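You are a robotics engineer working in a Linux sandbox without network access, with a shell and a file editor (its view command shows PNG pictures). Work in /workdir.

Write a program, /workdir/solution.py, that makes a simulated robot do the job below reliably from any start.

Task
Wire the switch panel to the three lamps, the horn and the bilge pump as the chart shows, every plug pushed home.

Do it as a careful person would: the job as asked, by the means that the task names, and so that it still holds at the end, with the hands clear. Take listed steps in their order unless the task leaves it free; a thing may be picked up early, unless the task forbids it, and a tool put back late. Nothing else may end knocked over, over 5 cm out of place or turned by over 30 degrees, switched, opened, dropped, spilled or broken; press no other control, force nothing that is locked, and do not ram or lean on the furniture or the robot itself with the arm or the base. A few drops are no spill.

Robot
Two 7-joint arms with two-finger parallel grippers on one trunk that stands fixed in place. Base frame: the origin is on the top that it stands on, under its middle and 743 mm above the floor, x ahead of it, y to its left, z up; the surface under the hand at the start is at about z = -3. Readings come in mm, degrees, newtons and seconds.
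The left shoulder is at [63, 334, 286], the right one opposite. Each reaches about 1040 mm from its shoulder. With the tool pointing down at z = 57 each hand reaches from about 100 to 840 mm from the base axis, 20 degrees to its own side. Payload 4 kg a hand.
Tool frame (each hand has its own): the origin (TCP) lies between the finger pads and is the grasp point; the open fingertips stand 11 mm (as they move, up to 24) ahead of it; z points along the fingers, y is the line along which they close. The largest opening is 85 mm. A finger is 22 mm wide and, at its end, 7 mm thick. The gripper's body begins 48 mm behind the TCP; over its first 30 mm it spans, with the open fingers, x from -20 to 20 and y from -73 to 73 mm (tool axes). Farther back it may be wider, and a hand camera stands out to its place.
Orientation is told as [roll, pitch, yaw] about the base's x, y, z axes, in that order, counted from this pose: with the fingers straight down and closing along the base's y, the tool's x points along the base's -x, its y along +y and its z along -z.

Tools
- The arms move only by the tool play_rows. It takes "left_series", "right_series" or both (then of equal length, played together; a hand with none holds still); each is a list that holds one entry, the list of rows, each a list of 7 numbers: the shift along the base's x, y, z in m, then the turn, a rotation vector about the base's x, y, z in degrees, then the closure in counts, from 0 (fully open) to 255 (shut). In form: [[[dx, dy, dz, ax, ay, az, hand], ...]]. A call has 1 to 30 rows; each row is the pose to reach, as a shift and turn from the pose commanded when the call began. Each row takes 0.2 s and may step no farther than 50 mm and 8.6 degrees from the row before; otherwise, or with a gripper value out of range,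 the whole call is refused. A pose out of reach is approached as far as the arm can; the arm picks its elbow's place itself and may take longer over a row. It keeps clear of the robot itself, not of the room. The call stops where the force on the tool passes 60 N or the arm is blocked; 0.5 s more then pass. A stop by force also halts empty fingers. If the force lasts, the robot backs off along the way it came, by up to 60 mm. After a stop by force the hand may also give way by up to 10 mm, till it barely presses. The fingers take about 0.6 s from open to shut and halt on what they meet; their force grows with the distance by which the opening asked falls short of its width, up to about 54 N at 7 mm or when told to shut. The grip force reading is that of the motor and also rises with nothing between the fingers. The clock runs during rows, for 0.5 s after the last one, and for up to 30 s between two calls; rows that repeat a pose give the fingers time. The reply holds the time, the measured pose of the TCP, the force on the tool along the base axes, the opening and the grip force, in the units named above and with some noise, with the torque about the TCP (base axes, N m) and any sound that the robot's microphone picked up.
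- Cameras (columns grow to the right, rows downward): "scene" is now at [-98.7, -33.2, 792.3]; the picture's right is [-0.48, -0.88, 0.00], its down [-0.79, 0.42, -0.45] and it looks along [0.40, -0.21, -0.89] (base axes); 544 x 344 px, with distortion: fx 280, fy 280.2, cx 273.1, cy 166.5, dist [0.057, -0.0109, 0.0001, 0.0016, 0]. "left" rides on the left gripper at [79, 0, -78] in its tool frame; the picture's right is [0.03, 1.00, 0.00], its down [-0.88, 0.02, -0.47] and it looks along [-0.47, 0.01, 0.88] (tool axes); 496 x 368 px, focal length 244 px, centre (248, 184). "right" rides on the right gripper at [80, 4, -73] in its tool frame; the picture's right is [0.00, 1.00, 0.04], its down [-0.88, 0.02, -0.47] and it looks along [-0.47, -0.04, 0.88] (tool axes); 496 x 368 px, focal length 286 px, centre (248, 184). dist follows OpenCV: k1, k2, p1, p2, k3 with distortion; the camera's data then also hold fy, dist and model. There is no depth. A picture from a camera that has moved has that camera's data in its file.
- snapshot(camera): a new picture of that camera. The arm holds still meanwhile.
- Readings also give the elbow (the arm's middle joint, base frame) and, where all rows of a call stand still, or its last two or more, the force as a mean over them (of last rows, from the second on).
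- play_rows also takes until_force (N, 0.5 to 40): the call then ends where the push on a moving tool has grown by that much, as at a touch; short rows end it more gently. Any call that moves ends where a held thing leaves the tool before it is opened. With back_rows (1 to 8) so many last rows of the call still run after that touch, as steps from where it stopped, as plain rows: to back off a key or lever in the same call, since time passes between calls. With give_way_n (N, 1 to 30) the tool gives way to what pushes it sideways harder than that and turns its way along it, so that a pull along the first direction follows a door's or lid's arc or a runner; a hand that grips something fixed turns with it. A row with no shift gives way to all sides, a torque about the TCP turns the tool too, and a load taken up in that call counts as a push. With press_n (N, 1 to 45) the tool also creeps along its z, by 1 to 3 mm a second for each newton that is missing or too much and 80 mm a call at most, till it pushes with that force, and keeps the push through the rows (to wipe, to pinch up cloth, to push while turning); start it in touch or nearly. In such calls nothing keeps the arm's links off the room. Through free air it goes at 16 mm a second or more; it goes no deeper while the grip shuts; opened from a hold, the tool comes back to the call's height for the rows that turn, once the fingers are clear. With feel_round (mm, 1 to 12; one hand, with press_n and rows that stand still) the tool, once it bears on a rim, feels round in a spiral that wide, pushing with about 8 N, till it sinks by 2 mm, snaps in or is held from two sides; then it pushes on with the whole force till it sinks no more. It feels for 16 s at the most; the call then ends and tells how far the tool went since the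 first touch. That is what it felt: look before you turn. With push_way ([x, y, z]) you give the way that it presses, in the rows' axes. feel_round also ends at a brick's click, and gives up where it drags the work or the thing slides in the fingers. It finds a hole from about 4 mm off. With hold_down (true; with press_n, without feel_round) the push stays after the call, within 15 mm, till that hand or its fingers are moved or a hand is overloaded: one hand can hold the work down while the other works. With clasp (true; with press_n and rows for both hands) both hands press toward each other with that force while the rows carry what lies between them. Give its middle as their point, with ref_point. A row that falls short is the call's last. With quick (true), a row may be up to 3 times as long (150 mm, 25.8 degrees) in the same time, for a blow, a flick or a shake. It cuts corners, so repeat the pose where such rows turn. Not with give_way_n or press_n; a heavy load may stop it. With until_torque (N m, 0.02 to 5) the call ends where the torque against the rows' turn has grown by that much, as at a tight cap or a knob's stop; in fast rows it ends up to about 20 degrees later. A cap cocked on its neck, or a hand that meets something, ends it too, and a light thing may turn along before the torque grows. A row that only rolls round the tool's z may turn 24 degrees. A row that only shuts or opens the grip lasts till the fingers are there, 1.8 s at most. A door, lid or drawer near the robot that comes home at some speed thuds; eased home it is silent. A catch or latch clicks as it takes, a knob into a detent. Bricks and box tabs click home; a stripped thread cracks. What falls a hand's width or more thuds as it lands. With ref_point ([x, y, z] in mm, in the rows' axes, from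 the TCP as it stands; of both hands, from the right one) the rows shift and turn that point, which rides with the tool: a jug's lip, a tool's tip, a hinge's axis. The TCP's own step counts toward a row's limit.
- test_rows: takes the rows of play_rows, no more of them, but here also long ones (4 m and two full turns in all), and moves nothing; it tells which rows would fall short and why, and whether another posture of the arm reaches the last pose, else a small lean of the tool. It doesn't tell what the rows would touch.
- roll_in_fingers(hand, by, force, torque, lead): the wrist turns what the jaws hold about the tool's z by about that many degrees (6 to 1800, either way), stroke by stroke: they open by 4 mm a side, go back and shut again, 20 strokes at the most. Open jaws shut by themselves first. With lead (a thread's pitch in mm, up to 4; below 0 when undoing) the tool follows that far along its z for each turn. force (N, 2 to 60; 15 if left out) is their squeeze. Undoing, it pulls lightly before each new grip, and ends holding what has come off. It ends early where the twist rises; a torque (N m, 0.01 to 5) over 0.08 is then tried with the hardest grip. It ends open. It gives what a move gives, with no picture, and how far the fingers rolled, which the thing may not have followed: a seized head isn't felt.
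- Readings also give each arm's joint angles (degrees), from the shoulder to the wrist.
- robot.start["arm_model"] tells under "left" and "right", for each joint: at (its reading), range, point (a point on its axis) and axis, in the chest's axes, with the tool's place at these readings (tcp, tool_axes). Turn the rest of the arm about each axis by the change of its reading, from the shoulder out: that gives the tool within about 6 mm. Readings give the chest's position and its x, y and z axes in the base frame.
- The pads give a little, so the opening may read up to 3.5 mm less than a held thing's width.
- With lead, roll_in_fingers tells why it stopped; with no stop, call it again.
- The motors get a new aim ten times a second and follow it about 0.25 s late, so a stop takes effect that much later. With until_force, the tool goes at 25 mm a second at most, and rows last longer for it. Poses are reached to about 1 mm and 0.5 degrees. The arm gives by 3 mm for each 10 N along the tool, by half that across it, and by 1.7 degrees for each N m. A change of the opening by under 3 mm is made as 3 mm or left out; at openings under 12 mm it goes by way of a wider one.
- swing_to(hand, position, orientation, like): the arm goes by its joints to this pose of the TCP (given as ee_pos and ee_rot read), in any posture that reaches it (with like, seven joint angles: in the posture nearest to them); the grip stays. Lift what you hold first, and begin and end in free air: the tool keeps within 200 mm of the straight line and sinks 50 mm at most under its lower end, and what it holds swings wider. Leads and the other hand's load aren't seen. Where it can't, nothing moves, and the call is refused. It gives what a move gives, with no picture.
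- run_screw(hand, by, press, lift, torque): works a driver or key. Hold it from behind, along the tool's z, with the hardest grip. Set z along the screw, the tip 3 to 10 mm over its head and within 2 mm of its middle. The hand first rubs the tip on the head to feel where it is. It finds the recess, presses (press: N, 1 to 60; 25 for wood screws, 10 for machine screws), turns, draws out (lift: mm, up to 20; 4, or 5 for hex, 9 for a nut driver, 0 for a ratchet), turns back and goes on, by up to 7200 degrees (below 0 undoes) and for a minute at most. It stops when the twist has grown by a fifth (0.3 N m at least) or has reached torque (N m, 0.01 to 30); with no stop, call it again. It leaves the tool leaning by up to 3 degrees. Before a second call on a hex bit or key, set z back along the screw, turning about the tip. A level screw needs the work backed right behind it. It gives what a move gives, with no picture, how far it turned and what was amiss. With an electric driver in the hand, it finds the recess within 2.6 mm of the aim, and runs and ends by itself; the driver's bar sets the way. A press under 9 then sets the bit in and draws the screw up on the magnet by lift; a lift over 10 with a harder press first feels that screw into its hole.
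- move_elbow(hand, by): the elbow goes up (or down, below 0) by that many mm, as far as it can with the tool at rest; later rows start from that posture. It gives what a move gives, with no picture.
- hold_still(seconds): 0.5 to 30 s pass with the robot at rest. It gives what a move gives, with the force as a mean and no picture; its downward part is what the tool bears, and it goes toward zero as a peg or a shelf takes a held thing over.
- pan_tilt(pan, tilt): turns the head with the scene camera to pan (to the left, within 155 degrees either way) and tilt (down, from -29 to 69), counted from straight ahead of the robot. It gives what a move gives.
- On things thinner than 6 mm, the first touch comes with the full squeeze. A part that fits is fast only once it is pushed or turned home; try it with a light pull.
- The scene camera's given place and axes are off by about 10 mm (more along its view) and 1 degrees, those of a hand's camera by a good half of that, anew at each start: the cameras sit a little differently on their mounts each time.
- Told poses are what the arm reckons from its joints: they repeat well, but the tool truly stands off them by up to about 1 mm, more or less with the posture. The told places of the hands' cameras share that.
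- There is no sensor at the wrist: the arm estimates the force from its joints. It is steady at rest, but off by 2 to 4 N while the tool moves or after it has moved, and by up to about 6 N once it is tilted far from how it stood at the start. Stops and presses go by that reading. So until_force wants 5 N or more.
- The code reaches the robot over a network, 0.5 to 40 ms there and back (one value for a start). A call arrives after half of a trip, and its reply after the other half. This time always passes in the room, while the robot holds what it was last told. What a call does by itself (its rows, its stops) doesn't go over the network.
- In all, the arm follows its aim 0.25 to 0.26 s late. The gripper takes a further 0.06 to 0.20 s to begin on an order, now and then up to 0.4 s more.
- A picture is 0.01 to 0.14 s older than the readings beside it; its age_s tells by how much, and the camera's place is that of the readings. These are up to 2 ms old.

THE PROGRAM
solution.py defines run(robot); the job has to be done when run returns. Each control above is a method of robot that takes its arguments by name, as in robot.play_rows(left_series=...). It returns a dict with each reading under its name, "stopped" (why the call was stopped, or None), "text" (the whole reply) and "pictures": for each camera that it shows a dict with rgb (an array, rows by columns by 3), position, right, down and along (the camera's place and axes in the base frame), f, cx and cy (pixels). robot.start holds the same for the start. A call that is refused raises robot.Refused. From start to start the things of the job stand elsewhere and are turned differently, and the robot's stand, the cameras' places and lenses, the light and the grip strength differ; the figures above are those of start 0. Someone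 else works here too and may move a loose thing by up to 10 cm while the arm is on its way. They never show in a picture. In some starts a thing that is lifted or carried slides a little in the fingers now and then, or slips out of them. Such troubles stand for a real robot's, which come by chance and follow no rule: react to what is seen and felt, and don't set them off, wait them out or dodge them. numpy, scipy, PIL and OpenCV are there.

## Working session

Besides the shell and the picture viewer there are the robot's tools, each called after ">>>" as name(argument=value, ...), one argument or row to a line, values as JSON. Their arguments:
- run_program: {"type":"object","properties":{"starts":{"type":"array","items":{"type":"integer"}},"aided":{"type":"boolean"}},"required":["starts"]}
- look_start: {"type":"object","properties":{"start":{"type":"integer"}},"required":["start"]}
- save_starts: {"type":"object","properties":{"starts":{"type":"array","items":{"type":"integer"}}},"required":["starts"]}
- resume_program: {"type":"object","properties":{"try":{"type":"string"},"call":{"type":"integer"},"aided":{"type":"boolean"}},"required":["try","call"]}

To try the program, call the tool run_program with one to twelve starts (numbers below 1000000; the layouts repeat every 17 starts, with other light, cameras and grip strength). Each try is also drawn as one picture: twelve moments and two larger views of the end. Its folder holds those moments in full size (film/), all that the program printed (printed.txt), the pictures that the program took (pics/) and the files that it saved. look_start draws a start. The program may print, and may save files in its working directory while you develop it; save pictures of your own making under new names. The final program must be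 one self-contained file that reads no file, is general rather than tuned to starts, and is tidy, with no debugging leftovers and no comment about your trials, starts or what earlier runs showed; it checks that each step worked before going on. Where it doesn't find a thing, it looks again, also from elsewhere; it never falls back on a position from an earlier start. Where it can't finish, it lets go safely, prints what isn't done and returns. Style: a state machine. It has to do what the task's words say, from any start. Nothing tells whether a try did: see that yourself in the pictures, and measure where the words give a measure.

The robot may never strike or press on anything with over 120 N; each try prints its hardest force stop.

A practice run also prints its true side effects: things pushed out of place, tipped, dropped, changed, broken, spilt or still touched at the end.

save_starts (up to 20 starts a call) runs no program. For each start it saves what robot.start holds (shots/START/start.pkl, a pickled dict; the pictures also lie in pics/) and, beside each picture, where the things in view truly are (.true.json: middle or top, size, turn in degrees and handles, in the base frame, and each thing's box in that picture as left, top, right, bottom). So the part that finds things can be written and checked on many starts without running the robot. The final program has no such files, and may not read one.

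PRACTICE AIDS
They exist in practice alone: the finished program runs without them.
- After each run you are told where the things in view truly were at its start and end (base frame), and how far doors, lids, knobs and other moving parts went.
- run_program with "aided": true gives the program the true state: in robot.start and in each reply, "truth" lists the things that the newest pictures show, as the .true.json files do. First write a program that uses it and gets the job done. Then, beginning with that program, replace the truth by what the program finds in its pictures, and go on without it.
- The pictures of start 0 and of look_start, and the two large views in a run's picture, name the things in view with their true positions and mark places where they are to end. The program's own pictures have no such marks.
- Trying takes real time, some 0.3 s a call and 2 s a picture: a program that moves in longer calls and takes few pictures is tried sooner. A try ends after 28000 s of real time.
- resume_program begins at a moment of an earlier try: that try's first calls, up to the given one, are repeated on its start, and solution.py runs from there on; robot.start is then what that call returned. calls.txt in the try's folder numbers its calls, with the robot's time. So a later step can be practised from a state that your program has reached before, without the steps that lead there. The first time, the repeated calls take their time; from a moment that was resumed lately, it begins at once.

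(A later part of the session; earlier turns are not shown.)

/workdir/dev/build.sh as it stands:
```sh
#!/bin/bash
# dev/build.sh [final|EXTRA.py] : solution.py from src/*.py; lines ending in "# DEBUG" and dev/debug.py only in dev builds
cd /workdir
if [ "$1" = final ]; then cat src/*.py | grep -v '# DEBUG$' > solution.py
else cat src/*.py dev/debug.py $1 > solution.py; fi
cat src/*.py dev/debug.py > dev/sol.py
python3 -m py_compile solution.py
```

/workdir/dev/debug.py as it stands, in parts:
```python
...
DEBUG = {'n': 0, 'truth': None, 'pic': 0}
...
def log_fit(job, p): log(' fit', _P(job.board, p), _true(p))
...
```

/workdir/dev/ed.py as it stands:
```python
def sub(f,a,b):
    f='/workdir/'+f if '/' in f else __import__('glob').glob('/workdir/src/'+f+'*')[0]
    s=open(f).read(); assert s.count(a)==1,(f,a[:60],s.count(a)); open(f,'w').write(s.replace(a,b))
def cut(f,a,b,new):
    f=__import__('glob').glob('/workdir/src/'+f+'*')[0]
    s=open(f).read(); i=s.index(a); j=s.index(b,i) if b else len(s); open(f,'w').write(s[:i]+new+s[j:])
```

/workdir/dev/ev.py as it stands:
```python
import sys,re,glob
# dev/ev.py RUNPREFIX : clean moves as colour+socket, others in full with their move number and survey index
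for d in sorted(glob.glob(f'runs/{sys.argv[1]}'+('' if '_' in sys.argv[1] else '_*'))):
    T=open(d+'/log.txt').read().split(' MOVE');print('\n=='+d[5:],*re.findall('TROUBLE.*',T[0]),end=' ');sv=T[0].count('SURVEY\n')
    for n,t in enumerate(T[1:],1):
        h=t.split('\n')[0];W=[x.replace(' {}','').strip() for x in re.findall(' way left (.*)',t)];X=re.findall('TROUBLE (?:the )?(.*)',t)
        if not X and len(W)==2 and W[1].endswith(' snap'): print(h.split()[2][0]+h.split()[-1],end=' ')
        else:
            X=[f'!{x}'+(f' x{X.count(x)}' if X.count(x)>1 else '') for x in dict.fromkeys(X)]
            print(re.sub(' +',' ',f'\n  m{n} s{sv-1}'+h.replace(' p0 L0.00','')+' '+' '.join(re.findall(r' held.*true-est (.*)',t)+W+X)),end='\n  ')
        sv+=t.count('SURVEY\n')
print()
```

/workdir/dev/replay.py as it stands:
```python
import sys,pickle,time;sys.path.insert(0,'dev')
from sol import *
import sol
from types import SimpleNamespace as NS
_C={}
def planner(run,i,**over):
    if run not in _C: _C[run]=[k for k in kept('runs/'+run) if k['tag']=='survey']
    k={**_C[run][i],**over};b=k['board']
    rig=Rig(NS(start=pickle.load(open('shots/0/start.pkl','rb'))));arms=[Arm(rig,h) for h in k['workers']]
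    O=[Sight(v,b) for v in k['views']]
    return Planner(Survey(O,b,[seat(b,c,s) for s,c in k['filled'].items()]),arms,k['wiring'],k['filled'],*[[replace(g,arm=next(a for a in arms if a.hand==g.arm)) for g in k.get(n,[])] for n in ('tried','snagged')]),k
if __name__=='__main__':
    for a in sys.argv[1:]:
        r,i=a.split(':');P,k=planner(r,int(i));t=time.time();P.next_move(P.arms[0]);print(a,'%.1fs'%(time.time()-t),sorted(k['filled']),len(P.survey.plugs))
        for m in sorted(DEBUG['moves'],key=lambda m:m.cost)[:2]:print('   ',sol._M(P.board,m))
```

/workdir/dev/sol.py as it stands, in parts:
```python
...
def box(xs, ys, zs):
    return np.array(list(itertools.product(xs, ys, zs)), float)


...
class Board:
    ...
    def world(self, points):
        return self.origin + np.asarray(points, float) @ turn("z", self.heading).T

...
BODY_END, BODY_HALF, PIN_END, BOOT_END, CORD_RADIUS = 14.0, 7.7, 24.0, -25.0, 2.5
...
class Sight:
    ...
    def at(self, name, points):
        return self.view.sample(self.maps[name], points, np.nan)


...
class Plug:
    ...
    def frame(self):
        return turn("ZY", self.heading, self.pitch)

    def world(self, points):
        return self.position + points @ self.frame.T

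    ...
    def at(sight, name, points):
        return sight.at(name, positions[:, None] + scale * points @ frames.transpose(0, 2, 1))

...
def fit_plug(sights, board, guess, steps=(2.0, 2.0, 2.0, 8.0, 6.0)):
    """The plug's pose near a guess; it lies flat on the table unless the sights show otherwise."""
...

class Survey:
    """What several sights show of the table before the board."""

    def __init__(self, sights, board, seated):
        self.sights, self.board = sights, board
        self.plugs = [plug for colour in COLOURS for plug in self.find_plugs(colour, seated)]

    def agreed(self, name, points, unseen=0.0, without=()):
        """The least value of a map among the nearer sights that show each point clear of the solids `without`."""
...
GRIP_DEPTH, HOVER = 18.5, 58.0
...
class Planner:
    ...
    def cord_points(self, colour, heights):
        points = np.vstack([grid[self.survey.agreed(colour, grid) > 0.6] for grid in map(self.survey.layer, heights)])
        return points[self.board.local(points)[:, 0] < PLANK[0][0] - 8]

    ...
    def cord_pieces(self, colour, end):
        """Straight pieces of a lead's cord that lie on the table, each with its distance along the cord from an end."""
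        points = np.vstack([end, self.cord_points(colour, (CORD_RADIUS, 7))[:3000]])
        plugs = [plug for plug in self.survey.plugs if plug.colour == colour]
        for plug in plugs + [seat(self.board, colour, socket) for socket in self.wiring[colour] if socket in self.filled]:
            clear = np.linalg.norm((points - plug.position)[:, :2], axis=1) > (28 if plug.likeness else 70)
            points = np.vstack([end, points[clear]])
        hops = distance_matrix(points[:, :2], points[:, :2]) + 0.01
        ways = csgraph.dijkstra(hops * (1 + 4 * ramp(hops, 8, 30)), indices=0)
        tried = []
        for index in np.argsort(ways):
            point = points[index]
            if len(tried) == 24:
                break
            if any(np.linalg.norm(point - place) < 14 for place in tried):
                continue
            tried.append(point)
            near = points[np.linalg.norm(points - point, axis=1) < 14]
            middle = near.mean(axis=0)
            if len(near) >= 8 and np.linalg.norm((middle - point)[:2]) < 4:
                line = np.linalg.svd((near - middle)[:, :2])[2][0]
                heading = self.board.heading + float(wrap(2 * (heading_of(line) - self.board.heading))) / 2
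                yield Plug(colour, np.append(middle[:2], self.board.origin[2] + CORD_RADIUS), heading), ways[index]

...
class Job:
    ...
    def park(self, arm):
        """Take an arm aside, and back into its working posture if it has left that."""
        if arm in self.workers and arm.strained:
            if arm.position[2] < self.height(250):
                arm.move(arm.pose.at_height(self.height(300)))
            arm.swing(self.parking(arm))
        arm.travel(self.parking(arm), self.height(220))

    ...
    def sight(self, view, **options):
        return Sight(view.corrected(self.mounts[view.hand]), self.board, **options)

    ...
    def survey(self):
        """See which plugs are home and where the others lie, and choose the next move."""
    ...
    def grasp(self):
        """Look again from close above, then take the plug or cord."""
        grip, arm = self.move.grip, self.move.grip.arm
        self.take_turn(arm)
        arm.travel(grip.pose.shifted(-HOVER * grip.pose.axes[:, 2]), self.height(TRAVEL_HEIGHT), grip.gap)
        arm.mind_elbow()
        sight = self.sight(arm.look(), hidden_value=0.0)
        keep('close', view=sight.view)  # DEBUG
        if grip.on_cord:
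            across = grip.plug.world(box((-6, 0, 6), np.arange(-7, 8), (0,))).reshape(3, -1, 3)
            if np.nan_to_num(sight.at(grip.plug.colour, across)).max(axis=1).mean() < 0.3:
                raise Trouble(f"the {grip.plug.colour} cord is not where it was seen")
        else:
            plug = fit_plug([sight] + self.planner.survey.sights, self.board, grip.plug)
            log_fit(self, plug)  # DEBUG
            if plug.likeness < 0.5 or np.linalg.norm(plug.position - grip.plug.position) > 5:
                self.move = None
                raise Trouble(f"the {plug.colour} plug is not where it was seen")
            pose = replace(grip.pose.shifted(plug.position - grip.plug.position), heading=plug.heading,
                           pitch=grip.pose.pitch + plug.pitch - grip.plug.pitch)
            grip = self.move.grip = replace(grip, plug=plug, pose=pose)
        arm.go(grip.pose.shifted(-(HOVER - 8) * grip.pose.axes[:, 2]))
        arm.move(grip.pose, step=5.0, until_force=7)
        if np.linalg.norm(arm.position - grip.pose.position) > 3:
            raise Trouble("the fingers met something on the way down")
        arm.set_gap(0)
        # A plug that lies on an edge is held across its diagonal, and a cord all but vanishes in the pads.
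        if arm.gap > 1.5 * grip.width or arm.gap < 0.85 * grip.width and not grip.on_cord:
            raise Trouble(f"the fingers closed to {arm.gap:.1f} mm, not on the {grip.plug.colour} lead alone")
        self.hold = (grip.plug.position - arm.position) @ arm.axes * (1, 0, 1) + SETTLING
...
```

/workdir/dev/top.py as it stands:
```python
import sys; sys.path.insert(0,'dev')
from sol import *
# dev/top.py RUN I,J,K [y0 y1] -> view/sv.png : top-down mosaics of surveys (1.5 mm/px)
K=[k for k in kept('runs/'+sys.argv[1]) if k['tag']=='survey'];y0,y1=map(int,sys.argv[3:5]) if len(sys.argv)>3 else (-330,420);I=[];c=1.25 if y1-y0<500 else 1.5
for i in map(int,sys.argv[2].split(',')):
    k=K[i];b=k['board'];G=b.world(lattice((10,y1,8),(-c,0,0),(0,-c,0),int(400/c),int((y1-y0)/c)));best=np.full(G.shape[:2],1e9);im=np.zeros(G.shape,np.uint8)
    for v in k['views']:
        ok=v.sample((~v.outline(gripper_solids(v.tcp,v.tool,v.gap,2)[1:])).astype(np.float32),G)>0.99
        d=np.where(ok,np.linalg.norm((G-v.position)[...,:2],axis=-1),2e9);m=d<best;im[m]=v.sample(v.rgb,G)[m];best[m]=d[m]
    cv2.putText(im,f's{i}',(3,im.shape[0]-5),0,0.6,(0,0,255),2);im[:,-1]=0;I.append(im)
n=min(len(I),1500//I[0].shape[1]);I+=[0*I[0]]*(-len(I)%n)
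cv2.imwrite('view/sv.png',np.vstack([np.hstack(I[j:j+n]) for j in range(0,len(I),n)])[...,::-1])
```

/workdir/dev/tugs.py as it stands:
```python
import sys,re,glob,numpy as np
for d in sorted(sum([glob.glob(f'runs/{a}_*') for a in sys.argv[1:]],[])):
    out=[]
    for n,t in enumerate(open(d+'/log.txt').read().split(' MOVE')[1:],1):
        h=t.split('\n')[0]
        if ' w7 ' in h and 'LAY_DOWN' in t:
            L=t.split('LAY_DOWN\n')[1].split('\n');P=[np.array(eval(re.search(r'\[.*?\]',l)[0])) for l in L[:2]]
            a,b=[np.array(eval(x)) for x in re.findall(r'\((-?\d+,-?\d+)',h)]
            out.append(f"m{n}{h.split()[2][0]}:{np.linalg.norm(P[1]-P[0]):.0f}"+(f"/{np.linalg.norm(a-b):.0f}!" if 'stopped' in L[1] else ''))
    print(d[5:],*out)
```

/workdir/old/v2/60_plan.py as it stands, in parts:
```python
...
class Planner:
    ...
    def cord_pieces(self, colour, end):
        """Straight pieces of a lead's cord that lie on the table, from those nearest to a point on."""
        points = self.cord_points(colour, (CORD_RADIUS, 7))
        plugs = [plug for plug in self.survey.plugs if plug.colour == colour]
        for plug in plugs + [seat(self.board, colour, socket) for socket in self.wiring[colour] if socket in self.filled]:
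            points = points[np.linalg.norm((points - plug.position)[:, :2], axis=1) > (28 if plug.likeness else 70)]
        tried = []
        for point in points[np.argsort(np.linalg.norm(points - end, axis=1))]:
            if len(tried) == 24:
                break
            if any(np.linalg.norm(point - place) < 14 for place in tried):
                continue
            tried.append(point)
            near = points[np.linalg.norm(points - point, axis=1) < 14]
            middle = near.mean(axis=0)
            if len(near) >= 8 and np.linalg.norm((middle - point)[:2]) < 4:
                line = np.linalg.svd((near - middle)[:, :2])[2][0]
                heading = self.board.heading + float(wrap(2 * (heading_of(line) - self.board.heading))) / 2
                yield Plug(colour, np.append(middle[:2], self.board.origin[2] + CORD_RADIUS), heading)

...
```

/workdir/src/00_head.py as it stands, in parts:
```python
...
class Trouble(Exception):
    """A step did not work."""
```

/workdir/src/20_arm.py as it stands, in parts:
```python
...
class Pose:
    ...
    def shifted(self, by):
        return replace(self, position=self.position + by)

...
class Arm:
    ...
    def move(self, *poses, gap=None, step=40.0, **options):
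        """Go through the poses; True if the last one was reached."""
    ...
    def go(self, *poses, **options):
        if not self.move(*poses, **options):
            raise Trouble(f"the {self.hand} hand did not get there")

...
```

View /workdir/view/sv.png

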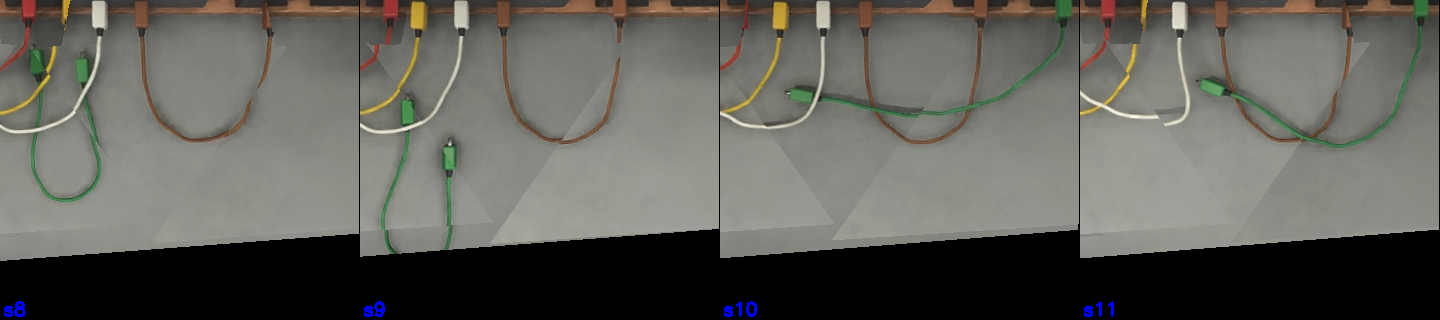

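```bash
cd /workdir && cat > /tmp/e.py <<'E'
import sys; sys.path.insert(0,'dev')
from ed import *
sub('60','''        """Straight pieces of a lead's cord that lie on the table, each with its distance along the cord from an end."""
        points = np.vstack([end, self.cord_points(colour, (CORD_RADIUS, 7))[:3000]])
''','''        """Straight pieces of a lead's cord, each with its distance along the cord from an end."""
        points = self.cord_points(colour, (CORD_RADIUS, 8, 14, 20))
''')
sub('60','''            clear = np.linalg.norm((points - plug.position)[:, :2], axis=1) > (28 if plug.likeness else 70)
            points = np.vstack([end, points[clear]])
''','''            points = points[np.linalg.norm((points - plug.position)[:, :2], axis=1) > (28 if plug.likeness else 70)]
        points = np.vstack([end, points[::1 + len(points) // 1500]])
''')
sub('60','np.linalg.norm(point - place) < 14 for','np.linalg.norm((point - place)[:2]) < 14 for')
sub('60','near = points[np.linalg.norm(points - point, axis=1) < 14]','near = points[1:][hops[index, 1:] < 14]')
sub('60','for index in np.argsort(ways):','for index in np.argsort(ways)[1:]:')
sub('60','''                yield Plug(colour, np.append(middle[:2], self.board.origin[2] + CORD_RADIUS), heading), ways[index]''','''                middle[2] = max(middle[2] - 8, self.board.origin[2] + CORD_RADIUS)
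                yield Plug(colour, middle, heading), ways[index]''')
cut('70','''        if grip.on_cord:
            across''','''        arm.go(grip.pose.shifted(-(HOVER - 8)''','''        plug = (fit_cord(sight, grip.plug) if grip.on_cord
                else fit_plug([sight] + self.planner.survey.sights, self.board, grip.plug))
        log_fit(self, plug)  # DEBUG
        if plug.likeness < 0.5 or np.linalg.norm(plug.position - grip.plug.position) > 5:
            raise Trouble(f"the {plug.colour} lead is not where it was seen")
        pose = replace(grip.pose.shifted(plug.position - grip.plug.position), heading=plug.heading,
                       pitch=grip.pose.pitch + plug.pitch - grip.plug.pitch)
        grip = self.move.grip = replace(grip, plug=plug, pose=pose)
''')
sub('50','''class Survey:''','''def fit_cord(sight, guess):
    """A piece of cord, given in the form of a plug, shifted sideways to where a close sight shows it."""
    sides = np.arange(-9.0, 10.0)
    profile = np.nan_to_num(sight.at(guess.colour, guess.world(box((-6, 0, 6), sides, (0,))).reshape(3, -1, 3)))
    side = np.clip((profile * sides).sum() / (profile.sum() + 1), -4, 4)
    return replace(guess, position=guess.position + side * guess.frame[:, 1], likeness=min(profile.sum() / 6, 1))


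class Survey:''')
E
python3 /tmp/e.py && dev/build.sh && python3 dev/replay.py 017_start16:6 017_start16:7 017_start12:16 017_start15:10 016_start0:16 017_start7:7 017_start16:12
```

```text
017_start16:6 0.7s [1, 3, 4, 6, 8, 9] 4
    4.8 l r(-156,166,2 h12 p0 L0.00) w7 a0 g21 r0 p0 c0.5 -> r(-219,95,2 h12 p0 L0.00)
    4.9 r r(-156,166,2 h12 p0 L0.00) w7 a0 g21 r0 p0 c0.6 -> r(-236,154,2 h12 p0 L0.00)
017_start16:7 0.5s [0, 1, 3, 4, 6, 8, 9] 3
    -0.7 l r(-152,156,2 h22 p0 L0.00) w7 a0 g21 r0 p0 c0.5 -> r(-231,113,2 h22 p0 L0.00)
    -0.7 r r(-152,156,2 h22 p0 L0.00) w7 a0 g21 r0 p0 c0.6 -> r(-241,142,2 h22 p0 L0.00)
017_start12:16 0.6s [1, 2, 3, 4, 6, 7, 8, 9] 2
    5.0 l r(-173,115,2 h6 p0 L0.00) w7 a0 g21 r0 p0 c0.6 -> r(-243,88,2 h6 p0 L0.00)
    5.1 r r(-173,115,2 h6 p0 L0.00) w7 a0 g21 r0 p0 c0.7 -> r(-243,88,2 h6 p0 L0.00)
017_start15:10 0.3s [0, 1, 2, 3, 5, 6, 7, 8, 9] 1
    -1.0 l g(-115,-16,7 h79 p0 L0.00) w7 a0 g21 r0 p0 c0.6 -> g(-205,-16,7 h79 p0 L0.00)
    -0.9 r g(-115,-16,7 h79 p0 L0.00) w7 a0 g21 r0 p0 c0.6 -> g(-205,-16,7 h79 p0 L0.00)
016_start0:16 0.4s [0, 1, 2, 3, 4, 5, 6, 8, 9] 1
    0.2 l w(-168,-76,2 h-44 p0 L0.00) w7 a0 g21 r0 p0 c0.8 -> w(-258,-75,2 h-44 p0 L0.00)
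    0.2 l w(-178,-63,2 h-62 p0 L0.00) w7 a0 g21 r0 p0 c0.6 -> w(-268,-62,2 h-62 p0 L0.00)
017_start7:7 1.2s [0, 2, 3, 5, 7, 8] 4
    4.9 r g(-142,23,2 h49 p0 L0.00) w7 a0 g21 r0 p0 c0.6 -> g(-230,7,2 h49 p0 L0.00)
    4.9 l g(-142,23,2 h49 p0 L0.00) w7 a0 g21 r0 p0 c0.6 -> g(-230,7,2 h49 p0 L0.00)
017_start16:12 0.6s [0, 1, 3, 4, 5, 6, 8, 9] 2
    4.9 l w(-183,-156,2 h12 p0 L0.00) w7 a0 g21 r0 p0 c0.6 -> w(-237,-165,2 h12 p0 L0.00)
    5.1 l w(-194,-161,2 h30 p0 L0.00) w7 a0 g21 r0 p0 c0.6 -> w(-248,-169,2 h30 p0 L0.00)
```

>>> run_program(
  starts=[181,183,186,182,170,185,171,172,173,175],
)

```text
start 181: the program ran to its end; ended at 1099 s after 791 calls; force stops 0; side effects: none; picture: runs/021_start181/film.png
truly, at the start (base frame, mm): red lead middle [204.0, 127.0, -4.0]; red plug middle [243.0, 215.0, 1.0], turned -45.0 degrees; red plug middle [281.0, 200.0, 1.0], turned -20.0 degrees; yellow lead middle [250.0, 369.0, -4.0]; yellow plug middle [345.0, 368.0, 1.0], turned -117.0 degrees; yellow plug middle [348.0, 312.0, 1.0], turned -102.0 degrees; white lead middle [196.0, -56.0, -2.0]; white plug middle [289.0, -13.0, 1.0], turned -93.0 degrees; white plug middle [307.0, -98.0, 1.0], turned -93.0 degrees; brown lead middle [124.0, -206.0, -4.0]; brown plug middle [212.0, -172.0, 1.0], turned -84.0 degrees; brown plug middle [233.0, -198.0, 1.0], turned -76.0 degrees; green lead middle [255.0, 19.0, -4.0]; green plug middle [377.0, -4.0, 1.0], turned -110.0 degrees; green plug middle [302.0, -69.0, 1.0], turned -123.0 degrees; wiring chart middle [647.0, 35.0, 143.0], turned -91.0 degrees
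truly, at the end (base frame, mm): red lead middle [307.0, 123.0, 9.0]; red plug middle [397.0, 127.0, 30.0], turned -93.0 degrees; red plug middle [382.0, 78.0, 4.0], turned -107.0 degrees; yellow lead middle [320.0, 205.0, 9.0]; yellow plug middle [410.0, 317.0, 30.0], turned -93.0 degrees; yellow plug middle [395.0, 81.0, 29.0], turned -97.0 degrees; white lead middle [308.0, 145.0, 12.0]; white plug middle [404.0, 227.0, 29.0], turned -92.0 degrees; white plug middle [392.0, 34.0, 29.0], turned -97.0 degrees; brown lead middle [287.0, -82.0, 11.0]; brown plug middle [389.0, -15.0, 29.0], turned -92.0 degrees; brown plug middle [380.0, -162.0, 29.0], turned -94.0 degrees; green lead middle [290.0, -152.0, 11.0]; green plug middle [387.0, -62.0, 30.0], turned -93.0 degrees; green plug middle [375.0, -255.0, 29.0], turned -97.0 degrees
Not wired: red. Last setback: no loose plug can be taken.

start 183: the program ran to its end; ended at 1010 s after 750 calls; force stops 0; side effects: none; picture: runs/021_start183/film.png
truly, at the start (base frame, mm): red lead middle [211.0, 39.0, 0.0]; red plug middle [239.0, 152.0, 4.0], turned -37.0 degrees; red plug middle [341.0, 40.0, 4.0], turned -85.0 degrees; yellow lead middle [183.0, 222.0, 0.0]; yellow plug middle [282.0, 283.0, 4.0], turned -75.0 degrees; yellow plug middle [285.0, 181.0, 4.0], turned -91.0 degrees; white lead middle [259.0, -162.0, 0.0]; white plug middle [366.0, -177.0, 4.0], turned -113.0 degrees; white plug middle [335.0, -239.0, 4.0], turned -122.0 degrees; brown lead middle [258.0, -389.0, 0.0]; brown plug middle [319.0, -303.0, 4.0], turned -60.0 degrees; brown plug middle [382.0, -400.0, 4.0], turned -84.0 degrees; green lead middle [239.0, -64.0, 0.0]; green plug middle [341.0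, -59.0, 4.0], turned -111.0 degrees; green plug middle [335.0, -87.0, 4.0], turned -81.0 degrees; wiring chart middle [638.0, -8.0, 148.0], turned -86.0 degrees
truly, at the end (base frame, mm): red lead middle [302.0, 140.0, 21.0]; red plug middle [363.0, 284.0, 33.0], turned -86.0 degrees; red plug middle [379.0, 3.0, 33.0], turned -87.0 degrees; yellow lead middle [271.0, -5.0, 30.0]; yellow plug middle [381.0, -43.0, 33.0], turned -88.0 degrees; yellow plug middle [284.0, 106.0, 4.0], turned -100.0 degrees; white lead middle [288.0, 0.0, 15.0]; white plug middle [373.0, 104.0, 33.0], turned -86.0 degrees; white plug middle [384.0, -90.0, 33.0], turned -87.0 degrees; brown lead middle [294.0, -216.0, 15.0]; brown plug middle [387.0, -137.0, 33.0], turned -86.0 degrees; brown plug middle [395.0, -285.0, 33.0], turned -88.0 degrees; green lead middle [304.0, -286.0, 14.0]; green plug middle [390.0, -184.0, 33.0], turned -86.0 degrees; green plug middle [401.0, -379.0, 32.0], turned -89.0 degrees
Not wired: yellow. Last setback: no loose plug can be taken.

start 186: the program ran to its end; ended at 919 s after 607 calls; force stops 0; side effects: none; picture: runs/021_start186/film.png
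truly, at the start (base frame, mm): red lead middle [198.0, 123.0, -4.0]; red plug middle [300.0, 146.0, -1.0], turned -91.0 degrees; red plug middle [298.0, 102.0, -1.0], turned -88.0 degrees; yellow lead middle [248.0, 268.0, -5.0]; yellow plug middle [360.0, 264.0, -1.0], turned -110.0 degrees; yellow plug middle [327.0, 206.0, -1.0], turned -107.0 degrees; white lead middle [163.0, -163.0, -5.0]; white plug middle [263.0, -147.0, -1.0], turned -102.0 degrees; white plug middle [259.0, -188.0, -1.0], turned -103.0 degrees; brown lead middle [199.0, -228.0, -3.0]; brown plug middle [304.0, -254.0, -1.0], turned -117.0 degrees; brown plug middle [278.0, -288.0, -1.0], turned -109.0 degrees; green lead middle [220.0, 57.0, -5.0]; green plug middle [346.0, 74.0, -1.0], turned -106.0 degrees; green plug middle [270.0, -50.0, -1.0], turned -144.0 degrees; wiring chart middle [624.0, -26.0, 139.0], turned -101.0 degrees
truly, at the end (base frame, mm): red lead middle [355.0, 186.0, 20.0]; red plug middle [385.0, 44.0, 28.0], turned -100.0 degrees; red plug middle [427.0, 320.0, 28.0], turned -97.0 degrees; yellow lead middle [316.0, 128.0, 6.0]; yellow plug middle [414.0, 231.0, 28.0], turned -98.0 degrees; yellow plug middle [377.0, -3.0, 27.0], turned -100.0 degrees; white lead middle [328.0, 96.0, 16.0]; white plug middle [400.0, 143.0, 28.0], turned -99.0 degrees; white plug middle [371.0, -49.0, 28.0], turned -102.0 degrees; brown lead middle [256.0, -154.0, 10.0]; brown plug middle [364.0, -97.0, 28.0], turned -98.0 degrees; brown plug middle [341.0, -243.0, 28.0], turned -100.0 degrees; green lead middle [250.0, -235.0, 10.0]; green plug middle [355.0, -145.0, 28.0], turned -97.0 degrees; green plug middle [327.0, -337.0, 28.0], turned -99.0 degrees
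All five leads are wired.

start 182: the program ran to its end; ended at 893 s after 571 calls; force stops 0; side effects: none; picture: runs/021_start182/film.png
truly, at the start (base frame, mm): red lead middle [210.0, 172.0, -3.0]; red plug middle [308.0, 139.0, 1.0], turned -125.0 degrees; red plug middle [289.0, 111.0, 1.0], turned -110.0 degrees; yellow lead middle [270.0, 264.0, -3.0]; yellow plug middle [361.0, 351.0, 1.0], turned -57.0 degrees; yellow plug middle [373.0, 224.0, 1.0], turned -87.0 degrees; white lead middle [285.0, -126.0, -3.0]; white plug middle [379.0, -108.0, 1.0], turned -100.0 degrees; white plug middle [392.0, -135.0, 1.0], turned -81.0 degrees; brown lead middle [208.0, -238.0, -3.0]; brown plug middle [310.0, -203.0, 1.0], turned -86.0 degrees; brown plug middle [304.0, -238.0, 1.0], turned -67.0 degrees; green lead middle [290.0, 75.0, -3.0]; green plug middle [398.0, 120.0, 1.0], turned -98.0 degrees; green plug middle [372.0, 61.0, 1.0], turned -106.0 degrees; wiring chart middle [666.0, 65.0, 147.0], turned -91.0 degrees
truly, at the end (base frame, mm): red lead middle [348.0, 221.0, 17.0]; red plug middle [421.0, 357.0, 30.0], turned -90.0 degrees; red plug middle [415.0, 79.0, 30.0], turned -94.0 degrees; yellow lead middle [332.0, 149.0, 16.0]; yellow plug middle [419.0, 267.0, 30.0], turned -91.0 degrees; yellow plug middle [414.0, 31.0, 30.0], turned -93.0 degrees; white lead middle [340.0, 93.0, 21.0]; white plug middle [413.0, -17.0, 30.0], turned -93.0 degrees; white plug middle [418.0, 177.0, 30.0], turned -91.0 degrees; brown lead middle [359.0, -117.0, 73.0]; brown plug middle [412.0, -65.0, 31.0], turned -91.0 degrees; brown plug middle [409.0, -212.0, 30.0], turned -94.0 degrees; green lead middle [324.0, -225.0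, 11.0]; green plug middle [411.0, -113.0, 29.0], turned -91.0 degrees; green plug middle [408.0, -307.0, 30.0], turned -92.0 degrees
All five leads are wired.

start 170: the program ran to its end; ended at 801 s after 529 calls; force stops 0; side effects: none; picture: runs/021_start170/film.png
truly, at the start (base frame, mm): red lead middle [219.0, 86.0, 3.0]; red plug middle [300.0, 70.0, 5.0], turned -106.0 degrees; red plug middle [326.0, 78.0, 6.0], turned -114.0 degrees; yellow lead middle [231.0, 151.0, 2.0]; yellow plug middle [301.0, 213.0, 5.0], turned -71.0 degrees; yellow plug middle [326.0, 198.0, 5.0], turned -45.0 degrees; white lead middle [271.0, -249.0, 0.0]; white plug middle [337.0, -158.0, 5.0], turned -48.0 degrees; white plug middle [377.0, -232.0, 5.0], turned -66.0 degrees; brown lead middle [222.0, -385.0, 0.0]; brown plug middle [286.0, -364.0, 5.0], turned -102.0 degrees; brown plug middle [344.0, -362.0, 5.0], turned -71.0 degrees; green lead middle [271.0, -63.0, 0.0]; green plug middle [373.0, -19.0, 5.0], turned -79.0 degrees; green plug middle [372.0, -103.0, 5.0], turned -97.0 degrees; wiring chart middle [653.0, -86.0, 141.0], turned -88.0 degrees
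truly, at the end (base frame, mm): red lead middle [336.0, 90.0, 27.0]; red plug middle [396.0, -42.0, 33.0], turned 160.0 degrees; red plug middle [394.0, 238.0, 34.0], turned -88.0 degrees; yellow lead middle [312.0, 30.0, 20.0]; yellow plug middle [395.0, 148.0, 34.0], turned -89.0 degrees; yellow plug middle [396.0, -89.0, 34.0], turned -92.0 degrees; white lead middle [305.0, -40.0, 15.0]; white plug middle [396.0, 58.0, 34.0], turned -89.0 degrees; white plug middle [397.0, -136.0, 34.0], turned -91.0 degrees; brown lead middle [321.0, -260.0, 18.0]; brown plug middle [398.0, -331.0, 33.0], turned -91.0 degrees; brown plug middle [398.0, -184.0, 34.0], turned -89.0 degrees; green lead middle [307.0, -328.0, 17.0]; green plug middle [398.0, -230.0, 34.0], turned -90.0 degrees; green plug middle [399.0, -426.0, 34.0], turned -91.0 degrees
All five leads are wired.

start 185: the program ran to its end; ended at 670 s after 451 calls; force stops 0; side effects: none; picture: runs/021_start185/film.png
truly, at the start (base frame, mm): red lead middle [282.0, 220.0, -2.0]; red plug middle [403.0, 248.0, 3.0], turned -89.0 degrees; red plug middle [361.0, 159.0, 3.0], turned -99.0 degrees; yellow lead middle [198.0, 417.0, -2.0]; yellow plug middle [300.0, 454.0, 3.0], turned -94.0 degrees; yellow plug middle [299.0, 364.0, 3.0], turned -97.0 degrees; white lead middle [248.0, -3.0, -2.0]; white plug middle [363.0, -17.0, 3.0], turned -103.0 degrees; white plug middle [319.0, -67.0, 3.0], turned -109.0 degrees; brown lead middle [292.0, -186.0, -2.0]; brown plug middle [384.0, -136.0, 3.0], turned -79.0 degrees; brown plug middle [402.0, -210.0, 3.0], turned -87.0 degrees; green lead middle [276.0, 99.0, -2.0]; green plug middle [383.0, 134.0, 3.0], turned -83.0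 degrees; green plug middle [372.0, 76.0, 3.0], turned -86.0 degrees; wiring chart middle [677.0, 123.0, 141.0], turned -94.0 degrees
truly, at the end (base frame, mm): red lead middle [363.0, 283.0, 17.0]; red plug middle [433.0, 423.0, 32.0], turned -87.0 degrees; red plug middle [434.0, 145.0, 32.0], turned -90.0 degrees; yellow lead middle [351.0, 215.0, 14.0]; yellow plug middle [434.0, 334.0, 32.0], turned -89.0 degrees; yellow plug middle [433.0, 97.0, 32.0], turned -90.0 degrees; white lead middle [342.0, 147.0, 13.0]; white plug middle [433.0, 244.0, 31.0], turned -88.0 degrees; white plug middle [433.0, 50.0, 32.0], turned -91.0 degrees; brown lead middle [336.0, -71.0, 13.0]; brown plug middle [433.0, 2.0, 32.0], turned -90.0 degrees; brown plug middle [433.0, -146.0, 32.0], turned -90.0 degrees; green lead middle [341.0, -143.0, 16.0]; green plug middle [433.0, -46.0, 32.0], turned -90.0 degrees; green plug middle [433.0, -240.0, 32.0], turned -91.0 degrees
All five leads are wired.

start 171: the program ran to its end; ended at 822 s after 526 calls; force stops 0; side effects: none; picture: runs/021_start171/film.png
truly, at the start (base frame, mm): red lead middle [287.0, 215.0, 2.0]; red plug middle [383.0, 262.0, 7.0], turned -81.0 degrees; red plug middle [393.0, 198.0, 7.0], turned -81.0 degrees; yellow lead middle [180.0, 334.0, 2.0]; yellow plug middle [286.0, 363.0, 7.0], turned -94.0 degrees; yellow plug middle [277.0, 303.0, 7.0], turned -77.0 degrees; white lead middle [261.0, -71.0, 2.0]; white plug middle [358.0, -13.0, 7.0], turned -68.0 degrees; white plug middle [354.0, -62.0, 7.0], turned -62.0 degrees; brown lead middle [223.0, -209.0, 2.0]; brown plug middle [343.0, -171.0, 7.0], turned -81.0 degrees; brown plug middle [303.0, -270.0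, 7.0], turned -104.0 degrees; green lead middle [235.0, 104.0, 2.0]; green plug middle [355.0, 115.0, 7.0], turned -95.0 degrees; green plug middle [306.0, 33.0, 7.0], turned -121.0 degrees; wiring chart middle [654.0, 102.0, 148.0], turned -90.0 degrees
truly, at the end (base frame, mm): red lead middle [346.0, 280.0, 21.0]; red plug middle [420.0, 417.0, 36.0], turned -87.0 degrees; red plug middle [417.0, 141.0, 36.0], turned -94.0 degrees; yellow lead middle [334.0, 212.0, 22.0]; yellow plug middle [419.0, 328.0, 36.0], turned -90.0 degrees; yellow plug middle [418.0, 92.0, 36.0], turned -92.0 degrees; white lead middle [326.0, 144.0, 17.0]; white plug middle [419.0, 238.0, 36.0], turned -90.0 degrees; white plug middle [417.0, 45.0, 36.0], turned -93.0 degrees; brown lead middle [320.0, -80.0, 17.0]; brown plug middle [417.0, -5.0, 36.0], turned -89.0 degrees; brown plug middle [416.0, -151.0, 36.0], turned -91.0 degrees; green lead middle [324.0, -152.0, 20.0]; green plug middle [417.0, -54.0, 36.0], turned -89.0 degrees; green plug middle [416.0, -246.0, 36.0], turned -91.0 degrees
All five leads are wired.

start 172: the program ran to its end; ended at 1060 s after 722 calls; force stops 0; side effects: none; picture: runs/021_start172/film.png
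truly, at the start (base frame, mm): red lead middle [727.0, 118.0, -6.0]; red plug middle [719.0, 10.0, -2.0], turned 148.0 degrees; red plug middle [680.0, 39.0, -2.0], turned 139.0 degrees; yellow lead middle [824.0, 286.0, -6.0]; yellow plug middle [825.0, 171.0, -2.0], turned 167.0 degrees; yellow plug middle [737.0, 218.0, -2.0], turned 144.0 degrees; white lead middle [294.0, 76.0, -6.0]; white plug middle [396.0, 68.0, -2.0], turned -110.0 degrees; white plug middle [361.0, -26.0, -2.0], turned -128.0 degrees; brown lead middle [179.0, 122.0, -6.0]; brown plug middle [230.0, 22.0, -2.0], turned -165.0 degrees; brown plug middle [141.0, 18.0, -2.0], turned 176.0 degrees; green lead middle [517.0, 133.0, -6.0]; green plug middle [625.0, 71.0, -2.0], turned -135.0 degrees; green plug middle [491.0, 15.0, -2.0], turned -177.0 degrees; wiring chart middle [577.0, -254.0, 132.0], turned -170.0 degrees
truly, at the end (base frame, mm): red lead middle [717.0, 66.0, 10.0]; red plug middle [863.0, 15.0, 27.0], turned -173.0 degrees; red plug middle [587.0, -16.0, 27.0], turned -175.0 degrees; yellow lead middle [666.0, 55.0, 10.0]; yellow plug middle [539.0, -22.0, 27.0], turned -174.0 degrees; yellow plug middle [774.0, 5.0, 28.0], turned -173.0 degrees; white lead middle [598.0, 58.0, 17.0]; white plug middle [492.0, -27.0, 27.0], turned -176.0 degrees; white plug middle [684.0, -5.0, 28.0], turned -173.0 degrees; brown lead middle [361.0, 56.0, 9.0]; brown plug middle [443.0, -33.0, 27.0], turned -173.0 degrees; brown plug middle [297.0, -49.0, 27.0], turned -174.0 degrees; green lead middle [288.0, 43.0, 12.0]; green plug middle [395.0, -38.0, 27.0], turned -173.0 degrees; green plug middle [203.0, -60.0, 27.0], turned -174.0 degrees; wiring chart middle [577.0, -254.0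, 132.0], turned -170.0 degrees
All five leads are wired.

start 173: the program ran to its end; ended at 1358 s after 895 calls; force stops 0; side effects: none; picture: runs/021_start173/film.png
truly, at the start (base frame, mm): red lead middle [139.0, 136.0, -5.0]; red plug middle [264.0, 147.0, 0.0], turned -97.0 degrees; red plug middle [184.0, 21.0, 0.0], turned -141.0 degrees; yellow lead middle [274.0, 66.0, -5.0]; yellow plug middle [357.0, 149.0, 0.0], turned -51.0 degrees; yellow plug middle [370.0, 77.0, 0.0], turned -60.0 degrees; white lead middle [162.0, -172.0, -5.0]; white plug middle [269.0, -139.0, 0.0], turned -89.0 degrees; white plug middle [260.0, -214.0, 0.0], turned -87.0 degrees; brown lead middle [264.0, -320.0, -4.0]; brown plug middle [334.0, -240.0, 0.0], turned -62.0 degrees; brown plug middle [378.0, -315.0, 0.0], turned -87.0 degrees; green lead middle [263.0, 18.0, -3.0]; green plug middle [370.0, 8.0, 0.0], turned -103.0 degrees; green plug middle [353.0, -29.0, 0.0], turned -99.0 degrees; wiring chart middle [638.0, -38.0, 146.0], turned -85.0 degrees
truly, at the end (base frame, mm): red lead middle [305.0, 135.0, 19.0]; red plug middle [369.0, 286.0, 29.0], turned -85.0 degrees; red plug middle [383.0, 12.0, 29.0], turned -89.0 degrees; yellow lead middle [333.0, 62.0, 23.0]; yellow plug middle [374.0, 196.0, 30.0], turned -84.0 degrees; yellow plug middle [385.0, -38.0, 29.0], turned -87.0 degrees; white lead middle [185.0, -126.0, -5.0]; white plug middle [271.0, -173.0, 0.0], turned -133.0 degrees; white plug middle [266.0, -193.0, 0.0], turned -111.0 degrees; brown lead middle [299.0, -215.0, 17.0]; brown plug middle [390.0, -137.0, 30.0], turned -87.0 degrees; brown plug middle [397.0, -282.0, 29.0], turned -89.0 degrees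; green lead middle [326.0, -277.0, 18.0]; green plug middle [393.0, -186.0, 30.0], turned -87.0 degrees; green plug middle [402.0, -377.0, 29.0], turned -87.0 degrees
Not wired: white. Last setback: no loose plug can be taken.

start 175: the program ran to its end; ended at 864 s after 570 calls; force stops 0; side effects: none; picture: runs/021_start175/film.png
truly, at the start (base frame, mm): red lead middle [169.0, 19.0, -5.0]; red plug middle [233.0, 111.0, -1.0], turned -53.0 degrees; red plug middle [263.0, 54.0, -1.0], turned -41.0 degrees; yellow lead middle [238.0, 119.0, -6.0]; yellow plug middle [325.0, 181.0, -1.0], turned -72.0 degrees; yellow plug middle [345.0, 120.0, -1.0], turned -72.0 degrees; white lead middle [268.0, -135.0, -4.0]; white plug middle [379.0, -114.0, -1.0], turned -93.0 degrees; white plug middle [360.0, -180.0, -1.0], turned -97.0 degrees; brown lead middle [292.0, -318.0, -6.0]; brown plug middle [398.0, -305.0, -1.0], turned -91.0 degrees; brown plug middle [387.0, -337.0, -1.0], turned -85.0 degrees; green lead middle [265.0, -101.0, -4.0]; green plug middle [319.0, -12.0, -1.0], turned -51.0 degrees; green plug middle [368.0, -58.0, -1.0], turned -52.0 degrees; wiring chart middle [655.0, 50.0, 156.0], turned -72.0 degrees
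truly, at the end (base frame, mm): red lead middle [286.0, 174.0, 16.0]; red plug middle [318.0, 327.0, 28.0], turned -75.0 degrees; red plug middle [389.0, 57.0, 28.0], turned -76.0 degrees; yellow lead middle [290.0, 104.0, 9.0]; yellow plug middle [341.0, 239.0, 28.0], turned -73.0 degrees; yellow plug middle [400.0, 11.0, 28.0], turned -79.0 degrees; white lead middle [309.0, 50.0, 22.0]; white plug middle [412.0, -35.0, 28.0], turned -78.0 degrees; white plug middle [364.0, 153.0, 28.0], turned -75.0 degrees; brown lead middle [356.0, -191.0, 12.0]; brown plug middle [425.0, -82.0, 27.0], turned -75.0 degrees; brown plug middle [462.0, -224.0, 28.0], turned -76.0 degrees; green lead middle [370.0, -229.0, 9.0]; green plug middle [436.0, -128.0, 27.0], turned -76.0 degrees; green plug middle [485.0, -315.0, 28.0], turned -79.0 degrees
All five leads are wired.
```

```bash
cd /workdir && mkdir -p old/v4 && cp src/* old/v4/ && python3 dev/ev.py 021 | grep -v '^ *$' | sed 's/ w7 a-\?0 g[0-9]* r0 p0//; s/ p0 L/ L/' | cut -c1-200
```

```text
==021_start170 w7 w2 b3 b8 
 m5 s4 4.9 r y(-116,305,3 h48) c0.6 -> y(-231,306,3 h48) 
 m6 s5 5.1 r r(-177,200,2 h29) c0.6 -> r(-262,232,2 h29) 
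  r5 
 m8 s7 0.3 l g(-183,107,2 h34) c0.6 -> g(-299,11,2 h34) 
 m9 s8 -5.5 l r(-124,234,8 h-56 L0.90) w15 a-4 g29 r0 p0 c0.5 -> 0 8.6 5.5 1.9 snap
  g9 g4 y1 y6 
==021_start171 r5 r0 w7 w2 b3 b8 y1 y6 
 m9 s8 5.1 l g(-171,42,2 h19) c0.5 -> g(-256,41,2 h19) 
 m10 s9 5.0 l g(-179,77,2 h-26) c0.6 -> g(-250,51,2 h-26) 
 m11 s10 4.9 l g(-252,51,2 h-26) c0.5 -> g(-303,32,2 h-26) 
 m12 s11 5.1 l g(-286,26,2 h-14) c0.6 -> g(-259,-122,2 h-14) 
 m13 s12 4.8 l g(-242,-146,8 h-3 L0.88) w16 a-15 g27 r0 p0 c1.9 -> g(-198,-284,8 h-3) 
  g4 g9 
==021_start172 r0 
 m2 s1 -1.7 l r(-76,187,8 h27 L0.89) w15 a-4 g25 r0 p0 c1.1 -> r(-174,204,8 h27) 
  r5 b3 b8 y1 y6 g9 
 m9 s8 1.3 l w(-125,-216,2 h11) c0.6 -> w(-168,-203,2 h11) 
 m10 s9 1.4 l w(-214,-177,2 h-79) c0.6 -> w(-319,-145,2 h-79) 
 m11 s10 -5.3 l g(-218,-88,8 h99 L0.89) w15 a-4 g29 r0 p0 c0.7 -> 4 7.1 3.8 0.0 snap
  w2 
 m13 s12 6.7 l w(-139,33,3 h9) c0.6 -> w(-216,56,3 h9) 
 m14 s13 10.4 l w(-195,3,2 h55) c3.6 -> w(-270,-1,2 h55) 
 m15 s14 12.7 l w(-105,25,8 h-27) c6.6 -> w(-195,20,8 h-27) 
 m16 s15 16.3 l w(-179,29,2 h15) c9.7 -> w(-259,24,2 h15) 
 m17 s16 20.7 l w(-188,-67,2 h-57) c12.6 -> w(-275,-41,2 h-57) 
  w7 
==021_start173 b3 b8 g9 
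 m4 s3 -4.7 r g(-162,-61,13 h79 L0.88) w16 a-0 g27 r0 p5 c1.3 -> 4 8.3 -3.2 -4.5 -4.3 -1.8 !green plug did not snap home
  r0 r5 y6 
 m8 s7 -0.0 r y(-69,172,2 h0) c0.7 -> y(-80,261,2 h0) 
 m9 s8 -4.8 r g(-71,-210,8 h24 L0.78) w16 a-4 g30 r0 p0 c1.2 -> 4 !cord holds the plug back
 m10 s9 0.8 r y(-127,240,2 h18) w7 a-0 g16 r0 p-5 c1.5 -> y(-217,244,2 h18) 
 m11 s10 0.6 r y(-59,230,8 h-2 L0.84) w16 a-4 g30 r0 p0 c0.6 -> 1 !cord holds the plug back
 m12 s11 -0.3 r y(-146,208,2 h24) c0.6 -> y(-236,212,2 h24) 
 m13 s12 1.1 l y(-133,220,2 h24) w7 a-0 g18 r0 p-5 c2.2 -> y(-219,193,2 h24) 
 m14 s13 -1.8 l y(-79,234,8 h14 p-1 L0.78) w16 a-4 g30 r0 p-1 c4.2 -> 1 !cord holds the plug back
 m15 s14 -0.2 l y(-190,198,2 h-66) c0.5 -> y(-276,172,2 h-66) 
 m16 s15 -0.0 l g(-126,-220,2 h12) c0.8 -> g(-192,-159,2 h12) 
 m17 s16 -0.9 l g(-196,-202,2 h70) c0.7 -> g(-237,-122,2 h70) 
 m18 s17 -1.0 l g(-220,-143,2 h-85) c0.7 -> g(-280,-141,2 h-85) 
  g4 
 m20 s19 3.1 l y(-136,247,2 h36) w7 a0 g16 r0 p5 c4.6 -> y(-208,193,2 h36) 
 m21 s20 3.4 r y(-171,184,2 h-14) c4.2 -> y(-261,188,2 h-14) 
 m22 s21 1.0 r y(-146,280,8 h81 L0.81) w16 a0 g30 r0 p0 c7.0 -> 1 7.5 0.9 snap !no loose plug can be taken x7
==021_start175 y1 y6 b3 b8 g9 
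 m6 s5 -4.8 r g(-136,-47,8 h68 p2 L0.73) w15 a-4 g29 r0 p2 c1.2 -> 4 9.9 9.6 felt 1.6 snap
 m7 s6 5.1 r r(-153,206,2 h5) c0.6 -> r(-250,231,2 h5) 
 m8 s7 4.9 r r(-157,143,2 h22) c0.6 -> r(-237,136,2 h22) 
  r0 r5 
 m11 s10 6.1 r w(-159,-125,3 h-27) c0.6 -> w(-246,-3,3 h-27) 
 m12 s11 8.6 l w(-175,-110,11 h-58) c4.3 -> w(-230,-115,11 h-58) 
  w2 
 m14 s13 11.5 l w(-179,-114,2 h-62) c5.2 -> w(-233,-100,2 h-62) 
  w7 
==021_start181 y1 y6 w7 
 m4 s3 -1.4 l w(-129,-94,10 h-93 L0.90) w15 a8 g27 r0 p0 c1.6 -> w(-214,68,8 h-45) 
  w2 g9 g4 b3 b8 r0 
 m11 s10 8.6 r r(-101,55,2 h-89) w7 a0 g16 r0 p5 c1.3 -> r(-129,76,2 h-89) 
 m12 s11 6.7 r r(-67,150,8 h43 L0.88) w15 a-4 g29 r0 p0 c0.7 -> 0 3.5 1.0 snap !no loose plug can be taken x11
==021_start182 
 m1 s0 1.5 r b(-116,-188,8 h5 L0.91) w15 a-4 g27 r0 p0 c0.7 -> 3 !fingers met something on the way down
  b3 b8 r5 
 m5 s4 -2.1 l g(-58,78,8 h-15 L0.88) w15 a-4 g29 r0 p0 c0.6 -> g(-134,-12,8 h-15) 
  r0 g9 
 m8 s7 -1.5 r w(-36,-118,8 h11 L0.90) w15 a-4 g25 r0 p0 c1.4 -> w(-86,-332,8 h11) !fingers met something on the way down
 m9 s8 -1.6 r w(-40,-87,8 h5 L0.91) w15 a-10 g27 r0 p-5 c1.3 -> w(-126,36,8 h5) 
  w2 w7 g4 
 m13 s12 5.5 r y(-136,246,2 h9) c0.7 -> y(-276,192,2 h9) 
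  y1 y6 
==021_start183 r0 r5 b3 b8 g9 y1 
 m7 s6 -2.1 r w(-43,-92,7 h29 L0.90) w15 a-4 g29 r0 p0 c0.5 -> w(-86,-4,8 h29) 
  g4 
 m9 s8 4.5 r w(-71,-19,10 h45 p8 L0.87) w15 a2 g25 r0 p13 c1.4 -> w(-102,4,8 h45) 
 m10 s9 6.5 r w(-103,2,9 h70 p4 L0.91) w15 a-4 g29 r0 p4 c0.5 -> 7 6.1 2.7 -0.6 snap
 m11 s10 1.0 r w(-93,-118,15 h-82 p21 L0.84) w15 a-4 g29 r0 p21 c1.0 -> 2 7.2 1.0 snap !no loose plug can be taken x11
==021_start185 r5 r0 y1 y6 w7 w2 b3 b8 
 m9 s8 6.2 l g(-153,15,2 h15) c0.5 -> g(-268,14,2 h15) 
 m10 s9 4.9 l g(-175,71,2 h-9) c0.6 -> g(-236,49,2 h-9) 
  g9 g4 
==021_start186 b3 b8 g9 g4 y1 y6 
 m7 s6 4.8 l r(-155,129,2 h18) c0.6 -> r(-230,88,2 h18) 
  r0 
 m9 s8 5.4 l w(-173,-166,2 h37) c0.6 -> w(-261,-148,2 h37) 
 m10 s9 5.2 l w(-214,-104,2 h-22) c0.6 -> w(-267,-132,2 h-22) 
 m11 s10 5.1 l w(-260,-131,2 h-20) c0.6 -> w(-312,-159,2 h-20) 
  w7 w2 
 m14 s13 0.1 l r(-168,51,2 h-36) c0.7 -> r(-256,69,2 h-36) 
  r0 r5 
```

```bash
cd /workdir && python3 dev/top.py 021_start181 0,8,9,10,11,12,13 -90 400 && cp view/sv.png view/a.png && python3 dev/top.py 021_start183 0,4,5,6,10,11,12 -90 400 && python3 -c "
import cv2,numpy as np;a=cv2.imread('view/a.png');b=cv2.imread('view/sv.png');cv2.imwrite('view/sv.png',cv2.resize(np.hstack([a,b]),None,fx=0.75,fy=0.75,interpolation=cv2.INTER_AREA))"; grep -h " plugs" runs/021_start181/log.txt | tail -14 | uniq | cut -c1-160|head -6;  grep -h " plugs" runs/021_start183/log.txt | tail -17 | cut -c1-200 | head -9; grep -h "pop" runs/021_*/log.txt | cut -c1-110;  grep -c "pop" runs/021_*/log.txt | tr '\n' ' '
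```

```text
 plugs r(-162,171,8 h50 p0 L0.87)
 plugs
 plugs r(-67,150,8 h43 p0 L0.88)
 plugs
 plugs y(-96,378,7 h14 p0 L0.83) w(-43,-92,7 h29 p0 L0.90) w(-28,-155,7 h29 p0 L0.89) g(-112,-76,7 h50 p0 L0.85)
 plugs w(-43,-92,7 h29 p0 L0.90) w(-27,-154,7 h27 p0 L0.90) g(-112,-76,7 h50 p0 L0.84)
 plugs w(-29,-145,7 h12 p0 L0.89) w(-67,-20,9 h38 p2 L0.88) g(-110,-83,8 h59 p-1 L0.88)
 plugs w(-29,-145,7 h12 p0 L0.92) w(-71,-19,10 h45 p8 L0.87)
 plugs w(-103,2,9 h70 p4 L0.91) w(-29,-145,7 h19 p0 L0.89)
 plugs w(-93,-118,15 h-82 p21 L0.84)
 plugs
 plugs
 plugs
   #493 t749.1 play_ r [282.8, 114.4, 26.8] [-0.2, 5.0, -92.3] F [0.2, 1.1, 0.3] g 0.4 q 25,68,-69,99,-107,-63
   #521 t782.0 play_ l [163.3, 47.5, 24.7] [0.0, -0.2, -44.5] F [0.9, -1.3, 0.2] g 2.4 q 30,49,-57,132,-107,-4
runs/021_start170/log.txt:0 runs/021_start171/log.txt:0 runs/021_start172/log.txt:0 runs/021_start173/log.txt:0 runs/021_start175/log.txt:0 runs/021_start181/log.txt:1 runs/021_start182/log.txt:0 runs/021_start183/log.txt:0 runs/021_start185/log.txt:0 runs/021_start186/log.txt:1 
```

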